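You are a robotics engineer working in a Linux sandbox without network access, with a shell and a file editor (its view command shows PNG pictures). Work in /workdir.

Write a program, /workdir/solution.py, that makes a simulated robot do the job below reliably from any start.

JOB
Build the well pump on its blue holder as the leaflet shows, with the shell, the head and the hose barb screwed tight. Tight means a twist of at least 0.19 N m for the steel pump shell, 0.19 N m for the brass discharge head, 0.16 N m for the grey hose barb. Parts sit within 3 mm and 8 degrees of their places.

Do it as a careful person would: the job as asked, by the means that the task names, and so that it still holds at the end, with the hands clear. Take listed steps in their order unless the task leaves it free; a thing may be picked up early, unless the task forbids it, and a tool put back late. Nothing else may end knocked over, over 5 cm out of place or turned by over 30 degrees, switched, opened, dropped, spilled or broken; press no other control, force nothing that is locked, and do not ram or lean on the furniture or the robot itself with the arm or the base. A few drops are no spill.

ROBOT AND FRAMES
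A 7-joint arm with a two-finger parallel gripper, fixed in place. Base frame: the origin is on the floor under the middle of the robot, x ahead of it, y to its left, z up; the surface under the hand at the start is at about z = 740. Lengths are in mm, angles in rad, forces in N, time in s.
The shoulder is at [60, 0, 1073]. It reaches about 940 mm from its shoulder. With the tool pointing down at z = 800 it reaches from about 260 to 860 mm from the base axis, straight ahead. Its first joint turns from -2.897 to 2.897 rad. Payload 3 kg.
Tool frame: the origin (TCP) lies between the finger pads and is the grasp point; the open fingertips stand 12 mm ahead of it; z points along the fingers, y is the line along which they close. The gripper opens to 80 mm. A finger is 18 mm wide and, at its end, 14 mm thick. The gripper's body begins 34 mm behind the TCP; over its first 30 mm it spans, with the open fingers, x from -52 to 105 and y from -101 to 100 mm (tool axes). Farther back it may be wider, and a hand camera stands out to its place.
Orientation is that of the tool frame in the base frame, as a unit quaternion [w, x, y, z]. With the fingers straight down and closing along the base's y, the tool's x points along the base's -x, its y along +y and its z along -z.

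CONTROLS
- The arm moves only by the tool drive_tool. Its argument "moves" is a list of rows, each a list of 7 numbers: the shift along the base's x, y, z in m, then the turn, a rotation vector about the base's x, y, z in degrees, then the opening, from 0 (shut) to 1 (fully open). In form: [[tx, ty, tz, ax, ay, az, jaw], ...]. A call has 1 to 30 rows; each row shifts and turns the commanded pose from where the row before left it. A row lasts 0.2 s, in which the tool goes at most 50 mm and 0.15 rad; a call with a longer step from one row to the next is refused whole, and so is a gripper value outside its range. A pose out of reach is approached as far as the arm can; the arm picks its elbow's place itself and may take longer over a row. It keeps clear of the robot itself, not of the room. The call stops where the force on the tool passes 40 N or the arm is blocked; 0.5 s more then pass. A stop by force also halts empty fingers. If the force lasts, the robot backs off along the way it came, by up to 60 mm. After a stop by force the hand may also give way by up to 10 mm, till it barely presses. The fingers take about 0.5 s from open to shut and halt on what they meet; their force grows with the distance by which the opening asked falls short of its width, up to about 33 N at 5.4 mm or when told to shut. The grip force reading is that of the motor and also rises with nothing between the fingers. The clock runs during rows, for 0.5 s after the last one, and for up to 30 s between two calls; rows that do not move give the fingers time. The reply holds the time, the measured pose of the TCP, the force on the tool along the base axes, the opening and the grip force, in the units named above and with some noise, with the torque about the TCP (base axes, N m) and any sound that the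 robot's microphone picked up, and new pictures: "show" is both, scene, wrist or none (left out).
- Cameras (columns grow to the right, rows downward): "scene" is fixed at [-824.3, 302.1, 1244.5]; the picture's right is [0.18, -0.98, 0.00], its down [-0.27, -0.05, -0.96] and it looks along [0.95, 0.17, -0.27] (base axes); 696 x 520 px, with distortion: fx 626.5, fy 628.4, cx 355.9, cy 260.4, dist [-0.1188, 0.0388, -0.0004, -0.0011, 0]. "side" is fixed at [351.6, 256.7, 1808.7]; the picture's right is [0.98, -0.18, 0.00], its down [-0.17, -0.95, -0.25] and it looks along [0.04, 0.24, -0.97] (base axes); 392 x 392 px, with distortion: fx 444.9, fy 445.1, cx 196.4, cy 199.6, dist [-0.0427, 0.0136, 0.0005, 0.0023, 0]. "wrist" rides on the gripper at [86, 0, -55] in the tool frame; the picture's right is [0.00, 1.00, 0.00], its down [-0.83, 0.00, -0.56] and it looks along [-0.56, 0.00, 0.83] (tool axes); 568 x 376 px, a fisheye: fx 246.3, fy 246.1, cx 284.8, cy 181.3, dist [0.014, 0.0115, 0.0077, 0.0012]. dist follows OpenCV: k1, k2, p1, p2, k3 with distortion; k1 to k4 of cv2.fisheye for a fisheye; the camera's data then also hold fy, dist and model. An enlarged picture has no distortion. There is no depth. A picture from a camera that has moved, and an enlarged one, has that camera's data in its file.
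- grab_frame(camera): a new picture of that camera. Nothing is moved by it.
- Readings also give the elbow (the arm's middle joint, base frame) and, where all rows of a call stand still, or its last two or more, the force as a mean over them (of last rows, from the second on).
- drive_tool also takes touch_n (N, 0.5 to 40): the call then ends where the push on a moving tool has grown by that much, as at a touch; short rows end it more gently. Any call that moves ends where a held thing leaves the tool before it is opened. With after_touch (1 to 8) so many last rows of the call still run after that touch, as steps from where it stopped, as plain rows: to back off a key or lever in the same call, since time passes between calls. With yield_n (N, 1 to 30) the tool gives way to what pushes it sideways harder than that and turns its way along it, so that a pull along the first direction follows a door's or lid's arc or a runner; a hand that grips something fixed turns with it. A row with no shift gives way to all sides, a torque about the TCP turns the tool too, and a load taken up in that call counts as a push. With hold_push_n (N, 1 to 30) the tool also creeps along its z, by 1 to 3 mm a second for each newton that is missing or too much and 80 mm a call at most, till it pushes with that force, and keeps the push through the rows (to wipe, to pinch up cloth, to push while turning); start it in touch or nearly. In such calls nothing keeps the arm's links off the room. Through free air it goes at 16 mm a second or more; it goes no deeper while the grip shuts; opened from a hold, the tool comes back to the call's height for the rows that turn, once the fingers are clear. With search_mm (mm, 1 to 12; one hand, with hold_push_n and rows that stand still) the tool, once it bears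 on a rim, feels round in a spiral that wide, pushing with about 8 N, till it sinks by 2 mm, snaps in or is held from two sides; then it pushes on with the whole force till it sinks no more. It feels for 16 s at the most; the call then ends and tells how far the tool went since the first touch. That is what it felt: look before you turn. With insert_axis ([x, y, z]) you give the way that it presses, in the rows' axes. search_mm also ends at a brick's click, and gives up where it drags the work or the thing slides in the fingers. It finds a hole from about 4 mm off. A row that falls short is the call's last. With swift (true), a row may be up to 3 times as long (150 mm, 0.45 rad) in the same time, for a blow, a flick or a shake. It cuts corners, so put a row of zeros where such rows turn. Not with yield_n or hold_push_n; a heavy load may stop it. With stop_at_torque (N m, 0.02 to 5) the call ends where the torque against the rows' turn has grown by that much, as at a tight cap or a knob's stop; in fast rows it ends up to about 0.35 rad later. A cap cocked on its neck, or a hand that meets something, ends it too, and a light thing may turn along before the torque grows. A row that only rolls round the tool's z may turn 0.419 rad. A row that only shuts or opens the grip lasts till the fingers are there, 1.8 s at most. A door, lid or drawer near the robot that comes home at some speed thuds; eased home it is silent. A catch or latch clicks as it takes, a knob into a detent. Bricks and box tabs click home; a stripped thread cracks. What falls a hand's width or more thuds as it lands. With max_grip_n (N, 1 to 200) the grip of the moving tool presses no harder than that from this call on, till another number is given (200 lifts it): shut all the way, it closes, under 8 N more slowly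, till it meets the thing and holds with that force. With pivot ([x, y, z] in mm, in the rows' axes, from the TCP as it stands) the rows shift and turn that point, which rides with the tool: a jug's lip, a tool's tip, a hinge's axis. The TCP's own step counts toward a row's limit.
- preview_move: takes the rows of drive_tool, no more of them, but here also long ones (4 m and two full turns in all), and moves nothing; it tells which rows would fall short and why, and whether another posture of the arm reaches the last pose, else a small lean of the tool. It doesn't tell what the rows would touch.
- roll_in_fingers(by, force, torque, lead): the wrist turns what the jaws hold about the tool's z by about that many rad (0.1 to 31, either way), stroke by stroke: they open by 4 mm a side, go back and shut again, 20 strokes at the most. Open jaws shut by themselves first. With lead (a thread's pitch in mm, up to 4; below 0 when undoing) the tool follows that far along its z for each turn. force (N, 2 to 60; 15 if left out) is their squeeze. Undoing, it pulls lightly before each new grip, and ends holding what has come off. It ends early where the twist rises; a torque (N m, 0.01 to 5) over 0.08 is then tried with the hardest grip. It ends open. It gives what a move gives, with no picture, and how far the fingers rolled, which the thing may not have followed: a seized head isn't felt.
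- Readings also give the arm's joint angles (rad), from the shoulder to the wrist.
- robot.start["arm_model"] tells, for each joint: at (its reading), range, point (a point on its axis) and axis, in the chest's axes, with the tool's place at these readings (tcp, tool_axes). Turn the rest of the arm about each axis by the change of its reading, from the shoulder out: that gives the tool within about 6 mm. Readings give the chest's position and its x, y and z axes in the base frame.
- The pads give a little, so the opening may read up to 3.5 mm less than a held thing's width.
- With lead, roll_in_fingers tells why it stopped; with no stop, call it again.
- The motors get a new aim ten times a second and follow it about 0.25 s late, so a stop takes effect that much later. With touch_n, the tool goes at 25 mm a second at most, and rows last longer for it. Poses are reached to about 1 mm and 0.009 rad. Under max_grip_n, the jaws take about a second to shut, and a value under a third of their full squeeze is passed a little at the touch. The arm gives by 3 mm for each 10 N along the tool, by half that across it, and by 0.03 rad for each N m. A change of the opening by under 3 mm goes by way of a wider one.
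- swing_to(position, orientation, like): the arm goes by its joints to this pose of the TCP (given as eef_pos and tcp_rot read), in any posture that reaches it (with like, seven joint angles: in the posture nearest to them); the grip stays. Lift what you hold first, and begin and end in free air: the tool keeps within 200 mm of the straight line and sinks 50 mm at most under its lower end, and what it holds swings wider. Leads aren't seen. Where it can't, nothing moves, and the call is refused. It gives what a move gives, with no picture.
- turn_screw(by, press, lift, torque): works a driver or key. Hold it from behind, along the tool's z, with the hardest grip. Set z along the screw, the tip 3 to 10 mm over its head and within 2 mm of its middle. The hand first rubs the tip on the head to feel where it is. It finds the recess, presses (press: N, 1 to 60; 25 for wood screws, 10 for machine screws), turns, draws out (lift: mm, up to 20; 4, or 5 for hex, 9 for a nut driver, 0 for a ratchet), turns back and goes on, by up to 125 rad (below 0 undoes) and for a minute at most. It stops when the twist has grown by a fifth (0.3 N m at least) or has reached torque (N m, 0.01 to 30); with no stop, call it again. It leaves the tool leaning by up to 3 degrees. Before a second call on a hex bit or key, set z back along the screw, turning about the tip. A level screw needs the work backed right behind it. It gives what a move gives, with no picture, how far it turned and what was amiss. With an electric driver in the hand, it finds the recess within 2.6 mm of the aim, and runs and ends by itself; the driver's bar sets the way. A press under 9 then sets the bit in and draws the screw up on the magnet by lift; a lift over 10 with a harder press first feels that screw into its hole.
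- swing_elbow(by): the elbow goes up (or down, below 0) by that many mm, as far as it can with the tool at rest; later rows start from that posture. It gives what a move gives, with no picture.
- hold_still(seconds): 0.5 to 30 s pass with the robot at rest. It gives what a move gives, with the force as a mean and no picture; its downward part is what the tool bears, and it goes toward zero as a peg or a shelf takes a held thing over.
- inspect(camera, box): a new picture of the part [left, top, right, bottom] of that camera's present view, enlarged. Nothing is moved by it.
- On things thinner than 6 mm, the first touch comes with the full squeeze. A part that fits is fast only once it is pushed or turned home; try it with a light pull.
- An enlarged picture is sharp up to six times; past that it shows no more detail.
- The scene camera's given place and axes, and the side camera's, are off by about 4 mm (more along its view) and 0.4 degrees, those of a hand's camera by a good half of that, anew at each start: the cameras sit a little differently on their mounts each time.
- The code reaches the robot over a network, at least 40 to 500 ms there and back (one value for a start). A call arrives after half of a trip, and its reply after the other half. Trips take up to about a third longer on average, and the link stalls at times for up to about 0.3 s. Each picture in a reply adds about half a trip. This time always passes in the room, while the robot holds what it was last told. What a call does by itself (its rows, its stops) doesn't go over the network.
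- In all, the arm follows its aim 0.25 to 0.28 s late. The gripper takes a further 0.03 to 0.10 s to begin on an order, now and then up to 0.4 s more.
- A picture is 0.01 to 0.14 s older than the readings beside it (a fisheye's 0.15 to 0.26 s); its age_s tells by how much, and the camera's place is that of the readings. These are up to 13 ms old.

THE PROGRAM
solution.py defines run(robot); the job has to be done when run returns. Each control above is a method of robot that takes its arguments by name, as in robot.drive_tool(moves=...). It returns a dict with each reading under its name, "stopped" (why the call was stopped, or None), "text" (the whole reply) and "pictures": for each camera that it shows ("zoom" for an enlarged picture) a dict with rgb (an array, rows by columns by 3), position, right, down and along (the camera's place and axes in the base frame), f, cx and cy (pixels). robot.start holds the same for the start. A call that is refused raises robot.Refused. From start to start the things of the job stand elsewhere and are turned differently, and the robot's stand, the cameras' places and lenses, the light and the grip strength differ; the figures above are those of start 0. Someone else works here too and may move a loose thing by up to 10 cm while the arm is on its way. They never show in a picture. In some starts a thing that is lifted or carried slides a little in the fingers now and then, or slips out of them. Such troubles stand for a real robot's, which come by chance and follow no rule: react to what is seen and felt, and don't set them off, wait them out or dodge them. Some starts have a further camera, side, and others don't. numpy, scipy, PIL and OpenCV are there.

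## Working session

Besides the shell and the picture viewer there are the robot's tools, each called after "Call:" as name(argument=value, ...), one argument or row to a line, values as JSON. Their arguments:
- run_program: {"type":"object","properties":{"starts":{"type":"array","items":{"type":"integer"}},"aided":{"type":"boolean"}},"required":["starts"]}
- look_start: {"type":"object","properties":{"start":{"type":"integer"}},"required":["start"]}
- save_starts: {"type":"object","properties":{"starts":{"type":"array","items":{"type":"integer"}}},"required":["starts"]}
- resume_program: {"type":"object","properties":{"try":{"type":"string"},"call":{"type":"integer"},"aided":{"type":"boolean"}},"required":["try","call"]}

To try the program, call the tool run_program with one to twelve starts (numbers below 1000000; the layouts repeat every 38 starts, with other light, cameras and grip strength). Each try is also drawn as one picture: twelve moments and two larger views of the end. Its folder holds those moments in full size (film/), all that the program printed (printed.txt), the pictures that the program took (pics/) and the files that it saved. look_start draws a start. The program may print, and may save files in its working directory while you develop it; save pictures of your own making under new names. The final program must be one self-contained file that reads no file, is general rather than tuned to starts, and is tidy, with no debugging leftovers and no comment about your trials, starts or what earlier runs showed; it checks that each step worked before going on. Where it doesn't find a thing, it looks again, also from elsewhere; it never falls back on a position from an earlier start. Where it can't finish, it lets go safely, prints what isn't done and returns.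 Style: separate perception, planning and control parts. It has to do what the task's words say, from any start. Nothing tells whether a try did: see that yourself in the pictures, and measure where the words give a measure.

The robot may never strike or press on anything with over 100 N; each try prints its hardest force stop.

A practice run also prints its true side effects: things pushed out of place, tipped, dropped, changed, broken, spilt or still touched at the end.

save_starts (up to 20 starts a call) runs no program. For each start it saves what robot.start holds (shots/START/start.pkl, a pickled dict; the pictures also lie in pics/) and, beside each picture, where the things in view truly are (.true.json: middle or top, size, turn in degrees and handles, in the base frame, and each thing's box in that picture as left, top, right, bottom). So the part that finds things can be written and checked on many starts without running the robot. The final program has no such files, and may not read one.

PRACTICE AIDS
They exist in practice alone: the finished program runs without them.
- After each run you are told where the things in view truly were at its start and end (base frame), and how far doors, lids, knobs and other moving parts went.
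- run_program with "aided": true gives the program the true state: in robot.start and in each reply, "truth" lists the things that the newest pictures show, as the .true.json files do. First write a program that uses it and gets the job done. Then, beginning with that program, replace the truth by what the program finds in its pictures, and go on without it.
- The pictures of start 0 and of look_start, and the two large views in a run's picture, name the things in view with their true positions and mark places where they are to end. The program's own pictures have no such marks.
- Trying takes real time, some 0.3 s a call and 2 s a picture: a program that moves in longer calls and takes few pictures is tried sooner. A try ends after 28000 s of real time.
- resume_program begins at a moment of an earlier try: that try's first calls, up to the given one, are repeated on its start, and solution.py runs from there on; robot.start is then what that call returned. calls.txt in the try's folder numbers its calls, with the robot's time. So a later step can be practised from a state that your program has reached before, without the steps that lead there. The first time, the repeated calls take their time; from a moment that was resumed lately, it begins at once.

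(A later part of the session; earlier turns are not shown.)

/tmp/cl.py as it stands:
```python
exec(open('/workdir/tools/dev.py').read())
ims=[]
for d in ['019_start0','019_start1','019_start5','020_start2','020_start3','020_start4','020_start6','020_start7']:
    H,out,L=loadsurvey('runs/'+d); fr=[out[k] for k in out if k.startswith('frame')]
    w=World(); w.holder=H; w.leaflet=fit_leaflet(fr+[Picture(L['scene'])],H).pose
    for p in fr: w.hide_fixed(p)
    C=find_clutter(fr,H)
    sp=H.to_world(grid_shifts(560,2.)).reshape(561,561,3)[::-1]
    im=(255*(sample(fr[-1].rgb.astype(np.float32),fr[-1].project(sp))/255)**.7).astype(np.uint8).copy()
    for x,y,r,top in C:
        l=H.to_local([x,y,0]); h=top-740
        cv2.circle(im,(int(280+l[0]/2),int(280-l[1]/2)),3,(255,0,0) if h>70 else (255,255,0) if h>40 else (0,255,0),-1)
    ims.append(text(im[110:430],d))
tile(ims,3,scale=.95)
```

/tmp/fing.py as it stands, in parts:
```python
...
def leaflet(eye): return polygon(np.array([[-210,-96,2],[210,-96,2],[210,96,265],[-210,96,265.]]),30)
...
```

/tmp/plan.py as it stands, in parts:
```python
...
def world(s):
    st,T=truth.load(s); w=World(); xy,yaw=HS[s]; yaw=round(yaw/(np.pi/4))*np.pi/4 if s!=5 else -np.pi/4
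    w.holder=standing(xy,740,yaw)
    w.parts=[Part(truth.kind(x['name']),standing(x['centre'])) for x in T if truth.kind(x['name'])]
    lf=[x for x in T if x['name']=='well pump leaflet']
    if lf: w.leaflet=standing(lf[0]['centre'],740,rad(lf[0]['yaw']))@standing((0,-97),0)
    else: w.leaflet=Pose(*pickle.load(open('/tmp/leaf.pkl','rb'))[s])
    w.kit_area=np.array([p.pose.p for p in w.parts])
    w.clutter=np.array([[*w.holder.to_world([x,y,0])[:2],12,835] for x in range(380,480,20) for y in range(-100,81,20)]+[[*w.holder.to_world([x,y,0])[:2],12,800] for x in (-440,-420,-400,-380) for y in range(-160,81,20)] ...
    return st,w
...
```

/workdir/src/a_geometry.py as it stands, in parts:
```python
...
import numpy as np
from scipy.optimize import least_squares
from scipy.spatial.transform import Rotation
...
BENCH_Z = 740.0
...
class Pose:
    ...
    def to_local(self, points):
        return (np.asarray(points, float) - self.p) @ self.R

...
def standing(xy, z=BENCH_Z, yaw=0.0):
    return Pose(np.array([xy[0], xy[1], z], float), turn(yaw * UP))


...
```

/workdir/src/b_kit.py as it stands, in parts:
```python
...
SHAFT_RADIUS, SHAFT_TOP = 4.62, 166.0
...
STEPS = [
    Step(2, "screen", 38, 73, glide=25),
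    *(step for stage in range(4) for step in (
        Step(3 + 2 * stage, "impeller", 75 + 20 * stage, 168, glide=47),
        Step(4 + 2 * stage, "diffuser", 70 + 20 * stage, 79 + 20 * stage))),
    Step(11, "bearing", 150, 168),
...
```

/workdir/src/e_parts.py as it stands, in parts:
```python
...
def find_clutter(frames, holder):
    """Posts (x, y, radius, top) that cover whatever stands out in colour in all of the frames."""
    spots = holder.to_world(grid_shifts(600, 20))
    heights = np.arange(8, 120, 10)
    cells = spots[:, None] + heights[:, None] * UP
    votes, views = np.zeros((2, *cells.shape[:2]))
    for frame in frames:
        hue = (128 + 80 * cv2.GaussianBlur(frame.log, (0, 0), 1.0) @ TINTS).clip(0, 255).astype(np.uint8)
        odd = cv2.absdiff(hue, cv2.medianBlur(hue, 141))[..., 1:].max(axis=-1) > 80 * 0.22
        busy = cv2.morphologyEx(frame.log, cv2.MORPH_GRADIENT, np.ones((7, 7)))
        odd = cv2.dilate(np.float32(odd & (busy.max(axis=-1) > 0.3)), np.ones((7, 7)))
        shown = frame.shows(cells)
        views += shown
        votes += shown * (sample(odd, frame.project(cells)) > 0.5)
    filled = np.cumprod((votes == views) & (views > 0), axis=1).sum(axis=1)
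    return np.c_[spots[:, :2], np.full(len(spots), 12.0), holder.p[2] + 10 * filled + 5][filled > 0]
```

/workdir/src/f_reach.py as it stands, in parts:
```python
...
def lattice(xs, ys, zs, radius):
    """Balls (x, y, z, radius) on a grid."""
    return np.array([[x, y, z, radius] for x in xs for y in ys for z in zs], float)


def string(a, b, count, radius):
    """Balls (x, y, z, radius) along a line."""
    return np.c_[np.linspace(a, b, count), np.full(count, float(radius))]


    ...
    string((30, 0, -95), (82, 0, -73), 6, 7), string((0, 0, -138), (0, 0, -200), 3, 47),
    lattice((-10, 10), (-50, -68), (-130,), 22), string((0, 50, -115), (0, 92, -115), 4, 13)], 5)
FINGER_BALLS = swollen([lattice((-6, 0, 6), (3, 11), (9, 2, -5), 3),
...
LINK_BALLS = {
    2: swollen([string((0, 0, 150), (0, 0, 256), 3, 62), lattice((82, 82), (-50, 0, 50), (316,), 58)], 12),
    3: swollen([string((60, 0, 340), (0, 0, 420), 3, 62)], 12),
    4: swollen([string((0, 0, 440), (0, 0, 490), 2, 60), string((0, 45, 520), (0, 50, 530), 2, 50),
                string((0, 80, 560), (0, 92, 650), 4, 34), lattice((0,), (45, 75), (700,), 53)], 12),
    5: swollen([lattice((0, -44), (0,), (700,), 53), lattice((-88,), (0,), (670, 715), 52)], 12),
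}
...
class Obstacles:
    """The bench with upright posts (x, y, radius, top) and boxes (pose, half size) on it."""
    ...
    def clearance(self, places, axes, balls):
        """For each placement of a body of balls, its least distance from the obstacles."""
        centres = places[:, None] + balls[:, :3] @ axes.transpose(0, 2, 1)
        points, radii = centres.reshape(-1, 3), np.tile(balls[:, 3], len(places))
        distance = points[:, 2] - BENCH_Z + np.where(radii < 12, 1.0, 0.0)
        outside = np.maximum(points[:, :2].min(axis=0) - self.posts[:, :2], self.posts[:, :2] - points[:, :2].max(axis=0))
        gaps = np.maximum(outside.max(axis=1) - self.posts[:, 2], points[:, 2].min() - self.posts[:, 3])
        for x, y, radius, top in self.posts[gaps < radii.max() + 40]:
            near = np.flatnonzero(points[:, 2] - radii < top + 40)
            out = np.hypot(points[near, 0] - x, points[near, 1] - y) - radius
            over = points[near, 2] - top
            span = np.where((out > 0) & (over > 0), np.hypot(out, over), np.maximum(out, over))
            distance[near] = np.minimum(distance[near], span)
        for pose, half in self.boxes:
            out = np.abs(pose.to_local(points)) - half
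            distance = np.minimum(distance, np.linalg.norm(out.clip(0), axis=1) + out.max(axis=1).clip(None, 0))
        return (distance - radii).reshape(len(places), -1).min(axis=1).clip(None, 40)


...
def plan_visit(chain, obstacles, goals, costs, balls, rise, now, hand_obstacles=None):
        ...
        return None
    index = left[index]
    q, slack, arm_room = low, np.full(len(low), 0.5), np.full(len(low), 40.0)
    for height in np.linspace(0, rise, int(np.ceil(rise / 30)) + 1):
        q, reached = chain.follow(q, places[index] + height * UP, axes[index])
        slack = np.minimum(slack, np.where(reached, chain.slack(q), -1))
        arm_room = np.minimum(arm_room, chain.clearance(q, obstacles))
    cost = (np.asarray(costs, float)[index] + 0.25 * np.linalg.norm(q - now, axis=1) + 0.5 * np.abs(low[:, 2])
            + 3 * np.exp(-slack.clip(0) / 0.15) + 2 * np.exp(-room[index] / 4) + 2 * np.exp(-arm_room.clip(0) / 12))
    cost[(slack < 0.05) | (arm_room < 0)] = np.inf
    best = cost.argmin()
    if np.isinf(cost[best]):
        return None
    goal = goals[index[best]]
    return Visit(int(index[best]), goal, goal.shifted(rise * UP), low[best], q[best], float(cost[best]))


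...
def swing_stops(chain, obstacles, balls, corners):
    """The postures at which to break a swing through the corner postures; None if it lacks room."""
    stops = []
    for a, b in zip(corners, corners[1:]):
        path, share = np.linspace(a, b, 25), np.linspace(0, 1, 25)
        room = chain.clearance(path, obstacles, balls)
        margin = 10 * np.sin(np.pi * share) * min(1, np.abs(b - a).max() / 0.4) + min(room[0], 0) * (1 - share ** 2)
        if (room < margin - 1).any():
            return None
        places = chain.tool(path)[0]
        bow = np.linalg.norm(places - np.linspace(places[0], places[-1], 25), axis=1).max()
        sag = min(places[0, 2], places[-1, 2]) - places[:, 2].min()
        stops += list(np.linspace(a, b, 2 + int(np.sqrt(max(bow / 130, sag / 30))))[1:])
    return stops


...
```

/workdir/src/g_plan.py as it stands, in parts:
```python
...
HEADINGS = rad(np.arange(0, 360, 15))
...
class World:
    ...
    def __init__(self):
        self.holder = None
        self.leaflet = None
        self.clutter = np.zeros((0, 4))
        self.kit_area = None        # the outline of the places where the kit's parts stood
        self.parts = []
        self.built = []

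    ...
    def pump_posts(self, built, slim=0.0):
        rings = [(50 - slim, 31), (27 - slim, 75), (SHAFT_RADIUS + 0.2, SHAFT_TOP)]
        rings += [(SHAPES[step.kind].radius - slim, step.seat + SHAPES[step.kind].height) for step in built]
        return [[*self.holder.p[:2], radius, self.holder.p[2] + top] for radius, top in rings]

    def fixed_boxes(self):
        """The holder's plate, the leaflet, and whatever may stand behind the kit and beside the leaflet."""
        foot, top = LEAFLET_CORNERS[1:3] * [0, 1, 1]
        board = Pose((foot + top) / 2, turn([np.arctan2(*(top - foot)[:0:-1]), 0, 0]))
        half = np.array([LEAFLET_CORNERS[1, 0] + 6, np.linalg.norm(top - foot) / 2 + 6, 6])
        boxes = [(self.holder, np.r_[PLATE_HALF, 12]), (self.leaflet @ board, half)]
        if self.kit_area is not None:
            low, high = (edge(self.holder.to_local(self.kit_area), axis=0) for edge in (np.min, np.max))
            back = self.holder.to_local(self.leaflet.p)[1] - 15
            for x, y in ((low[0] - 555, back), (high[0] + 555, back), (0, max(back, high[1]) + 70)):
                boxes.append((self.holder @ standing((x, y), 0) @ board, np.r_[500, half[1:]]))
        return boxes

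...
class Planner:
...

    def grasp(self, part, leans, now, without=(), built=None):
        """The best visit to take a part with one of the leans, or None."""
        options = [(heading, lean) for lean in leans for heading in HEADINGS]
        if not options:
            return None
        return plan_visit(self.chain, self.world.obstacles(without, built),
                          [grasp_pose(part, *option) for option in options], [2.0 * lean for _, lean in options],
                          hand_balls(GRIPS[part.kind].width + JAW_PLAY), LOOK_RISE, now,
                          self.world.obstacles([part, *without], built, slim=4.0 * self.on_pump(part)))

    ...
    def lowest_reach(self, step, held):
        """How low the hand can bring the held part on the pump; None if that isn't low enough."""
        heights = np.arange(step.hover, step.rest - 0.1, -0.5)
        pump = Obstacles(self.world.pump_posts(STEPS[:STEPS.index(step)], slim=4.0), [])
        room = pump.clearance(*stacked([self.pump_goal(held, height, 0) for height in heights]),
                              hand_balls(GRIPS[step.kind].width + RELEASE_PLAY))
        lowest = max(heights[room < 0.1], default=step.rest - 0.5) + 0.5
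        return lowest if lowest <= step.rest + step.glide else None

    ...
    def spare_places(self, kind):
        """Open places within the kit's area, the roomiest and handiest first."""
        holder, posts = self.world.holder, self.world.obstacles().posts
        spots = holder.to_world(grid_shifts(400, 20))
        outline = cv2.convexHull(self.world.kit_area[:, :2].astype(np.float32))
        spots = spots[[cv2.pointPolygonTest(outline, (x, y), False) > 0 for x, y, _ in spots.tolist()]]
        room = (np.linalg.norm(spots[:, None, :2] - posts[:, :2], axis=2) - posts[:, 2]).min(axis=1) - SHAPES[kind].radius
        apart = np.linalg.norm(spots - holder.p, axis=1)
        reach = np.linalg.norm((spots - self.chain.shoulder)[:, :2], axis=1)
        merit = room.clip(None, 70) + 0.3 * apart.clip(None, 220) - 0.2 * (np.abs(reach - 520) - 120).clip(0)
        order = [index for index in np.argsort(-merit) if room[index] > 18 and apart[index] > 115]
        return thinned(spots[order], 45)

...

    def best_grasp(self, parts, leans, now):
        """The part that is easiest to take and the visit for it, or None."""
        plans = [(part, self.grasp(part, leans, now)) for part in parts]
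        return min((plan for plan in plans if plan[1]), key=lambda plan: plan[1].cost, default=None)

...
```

View /tmp/a.png

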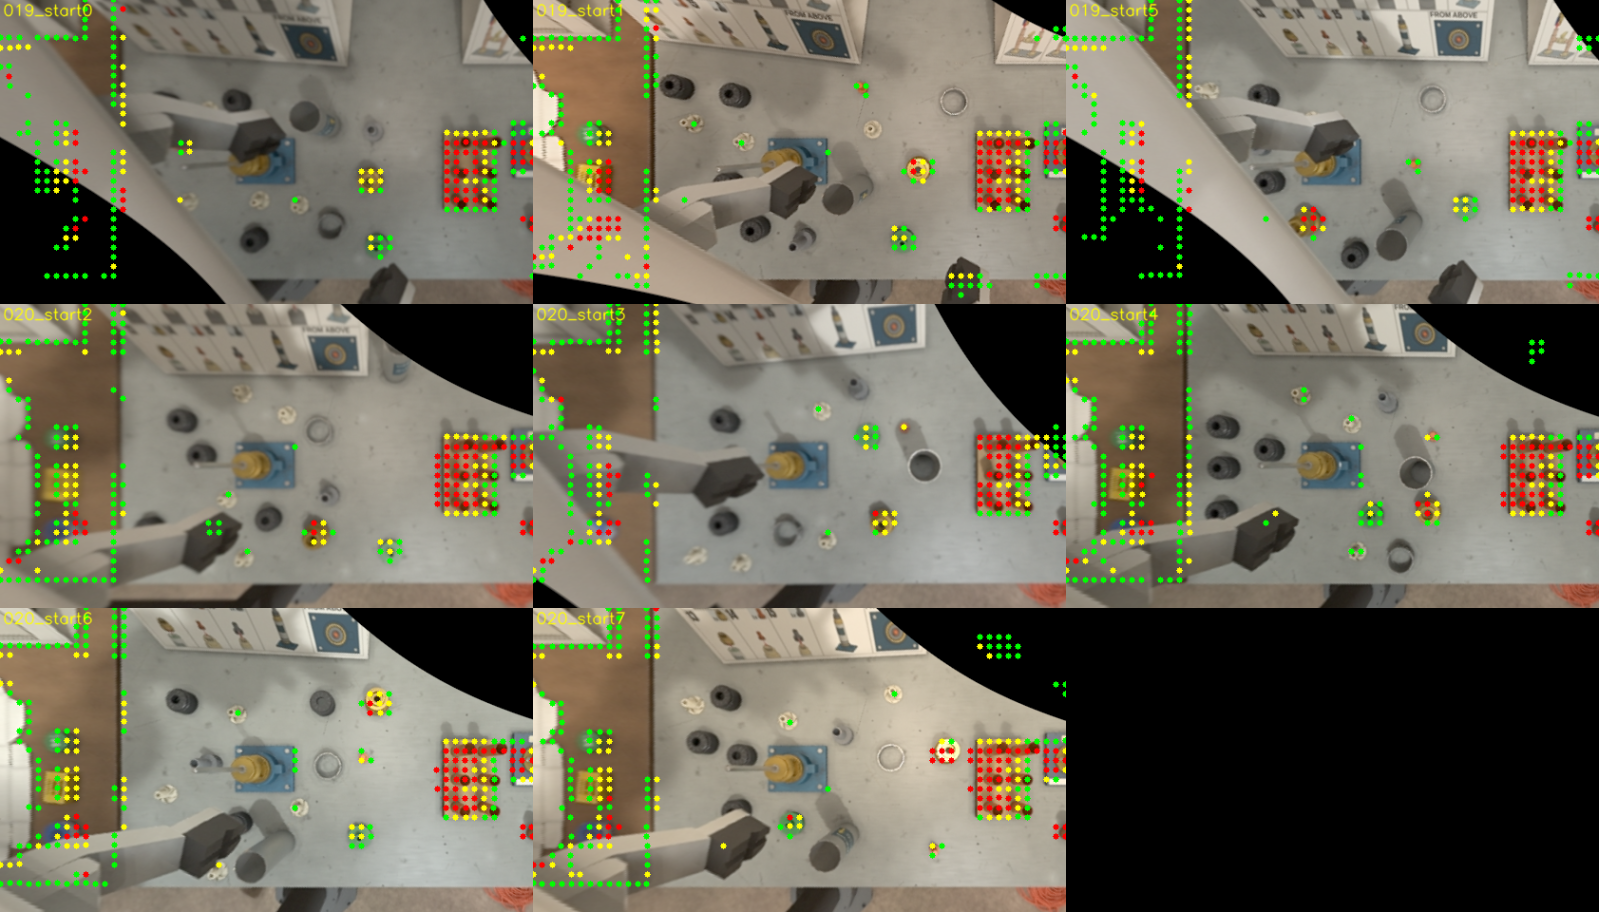

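```bash
cd /workdir; python3 - <<'EOF'
def sub(f,pairs):
    s=open(f).read()
    for a,b in pairs:
        assert a in s,(f,a)
        s=s.replace(a,b)
    open(f,'w').write(s)
sub('src/f_reach.py',[
("string((0, 50, -115), (0, 92, -115), 4, 13)], 5)","string((0, 50, -115), (0, 92, -115), 4, 13)], 2.5)"),
("(316,), 58)], 12)","(316,), 58)], 12)"),
("lattice((0,), (45, 75), (700,), 53)], 12)","lattice((0,), (45, 75), (700,), 53)], 6)"),
("lattice((-88,), (0,), (670, 715), 52)], 12)","lattice((-88,), (0,), (670, 715), 52)], 5)"),
("distance = points[:, 2] - BENCH_Z + np.where(radii < 12, 1.0, 0.0)","distance = np.where(points[:, 2] - radii < BENCH_Z - 1, points[:, 2] - BENCH_Z, np.inf)"),
("2 * np.exp(-room[index] / 4) + 2 * np.exp(-arm_room.clip(0) / 12))","4 * np.exp(-room[index] / 5) + 4 * np.exp(-arm_room.clip(0) / 12))"),
("margin = 10 * np.sin","margin = 15 * np.sin"),
])
sub('src/e_parts.py',[
("""    filled = np.cumprod((votes == views) & (views > 0), axis=1).sum(axis=1)
""","""    filled = np.cumprod((votes == views) & (views > (heights > 20)), axis=1).sum(axis=1)
    square = filled.reshape(int(np.sqrt(len(filled))), -1)
    filled = grey_opening(square, size=(2, 2)).ravel()
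"""),
])
sub('src/a_geometry.py',[("from scipy.optimize","from scipy.ndimage import grey_opening\nfrom scipy.optimize")])
sub('src/g_plan.py',[
("""        if self.kit_area is not None:
            low, high = (edge(self.holder.to_local(self.kit_area), axis=0) for edge in (np.min, np.max))
            back = self.holder.to_local(self.leaflet.p)[1] - 15
            for x, y in ((low[0] - 555, back), (high[0] + 555, back), (0, max(back, high[1]) + 70)):
                boxes.append((self.holder @ standing((x, y), 0) @ board, np.r_[500, half[1:]]))
""","""        area = self.holder.to_local([self.holder.p, *self.kit_area])
        low, high = area.min(axis=0), area.max(axis=0)
        back = self.holder.to_local(self.leaflet.p)[1] - 15
        for x, y in ((low[0] - 555, back), (high[0] + 555, back), (0, max(back, high[1]) + 70)):
            boxes.append((self.holder @ standing((x, y), 0) @ board, np.r_[500, half[1:]]))
"""),
("self.kit_area = None        # the outline of the places where the kit's parts stood","self.kit_area = []          # the places where the kit's parts stood"),
("outline = cv2.convexHull(self.world.kit_area[:, :2].astype(np.float32))","outline = cv2.convexHull(np.float32([holder.p, *self.world.kit_area])[:, :2].copy())"),
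("""        pump = Obstacles(self.world.pump_posts(STEPS[:STEPS.index(step)], slim=4.0), [])
""","""        shaft = [*self.world.holder.p[:2], SHAFT_RADIUS + 2.5, self.world.holder.p[2] + SHAFT_TOP + 2.5]
        pump = Obstacles([shaft, *self.world.pump_posts(STEPS[:STEPS.index(step)], slim=4.0)], [])
"""),
("""    def grasp(self, part, leans, now, without=(), built=None):
        \"\"\"The best visit to take a part with one of the leans, or None.\"\"\"
        options = [(heading, lean) for lean in leans for heading in HEADINGS]
""","""    def grasp(self, part, leans, now, without=(), built=None, headings=HEADINGS):
        \"\"\"The best visit to take a part with one of the leans, or None.\"\"\"
        options = [(heading, lean) for lean in leans for heading in headings]
"""),
("""    def best_grasp(self, parts, leans, now):
        \"\"\"The part that is easiest to take and the visit for it, or None.\"\"\"
        plans = [(part, self.grasp(part, leans, now)) for part in parts]
""","""    def best_grasp(self, parts, leans, now, headings=HEADINGS):
        \"\"\"The part that is easiest to take and the visit for it, or None.\"\"\"
        plans = [(part, self.grasp(part, leans, now, headings=headings)) for part in parts]
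"""),
])
EOF
sed -i 's/w.kit_area=np.array(\[p.pose.p for p in w.parts\])/w.kit_area=[p.pose.p for p in w.parts]/; s/range(380,480,20) for y in range(-100,81,20)/range(360,480,20) for y in range(-100,61,20)/' /tmp/plan.py
export OMP_NUM_THREADS=1 OPENBLAS_NUM_THREADS=1
(python3 /tmp/plan.py 0 7 15 21 > /tmp/p0.txt 2>&1 &) ; python3 /tmp/plan.py 31 16 19 20 24 > /tmp/p1.txt 2>&1; sleep 3; cat /tmp/p0.txt /tmp/p1.txt | sort -n; python3 /tmp/cl.py
```

```text
0 14 43 0 43 0 43 0 43 0 0 0 0 0 0 43
step 10 (diffuser) [ 0. 15. 30. 43.]
step 11 (bearing) [ 0. 15. 30. 43.]
step 12 (shell) [ 0. 15. 30. 43.]
step 13 (head) [ 0. 15. 30. 43.]
step 14 (poppet) [ 0. 15. 30. 43.]
step 15 (barb) [ 0. 15. 30. 43.]
step 2 (screen) [43.]
step 3 (impeller) [ 0. 15.]
step 4 (diffuser) [43.]
step 5 (impeller) [ 0. 15.]
step 6 (diffuser) [43.]
step 7 (impeller) [ 0. 15.]
step 8 (diffuser) [43.]
step 9 (impeller) [ 0. 15.]
7 12 43 0 43 0 43 15 43 fetch9 0 0 0 0 30 0 30
15 19 43 0 43 0 43 0 43 fetch9 0 0 block11-shell block11-barb 43 0 0 0 0
16 15 43 0 43 0 43 0 43 0 30 block11-shell 30 0 0 30 0
19 15 early-poppet 43 0 43 0 43 0 43 0 0 0 15 0 0 15
20 15 43 0 43 0 43 0 43 fetch9 0 0 0 0 0 0 30
21 11 43 0 43 0 43 15 43 15 0 0 0 43 30 15
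24 15 fetch2 43 0 43 0 43 15 43 15 0 0 0 0 0 0
31 12 early-poppet? 43 0 43 0 43 0 43 0 0 15 early-poppet? 15 0 FAIL14 [-15.  66.   0.] r729 15
```

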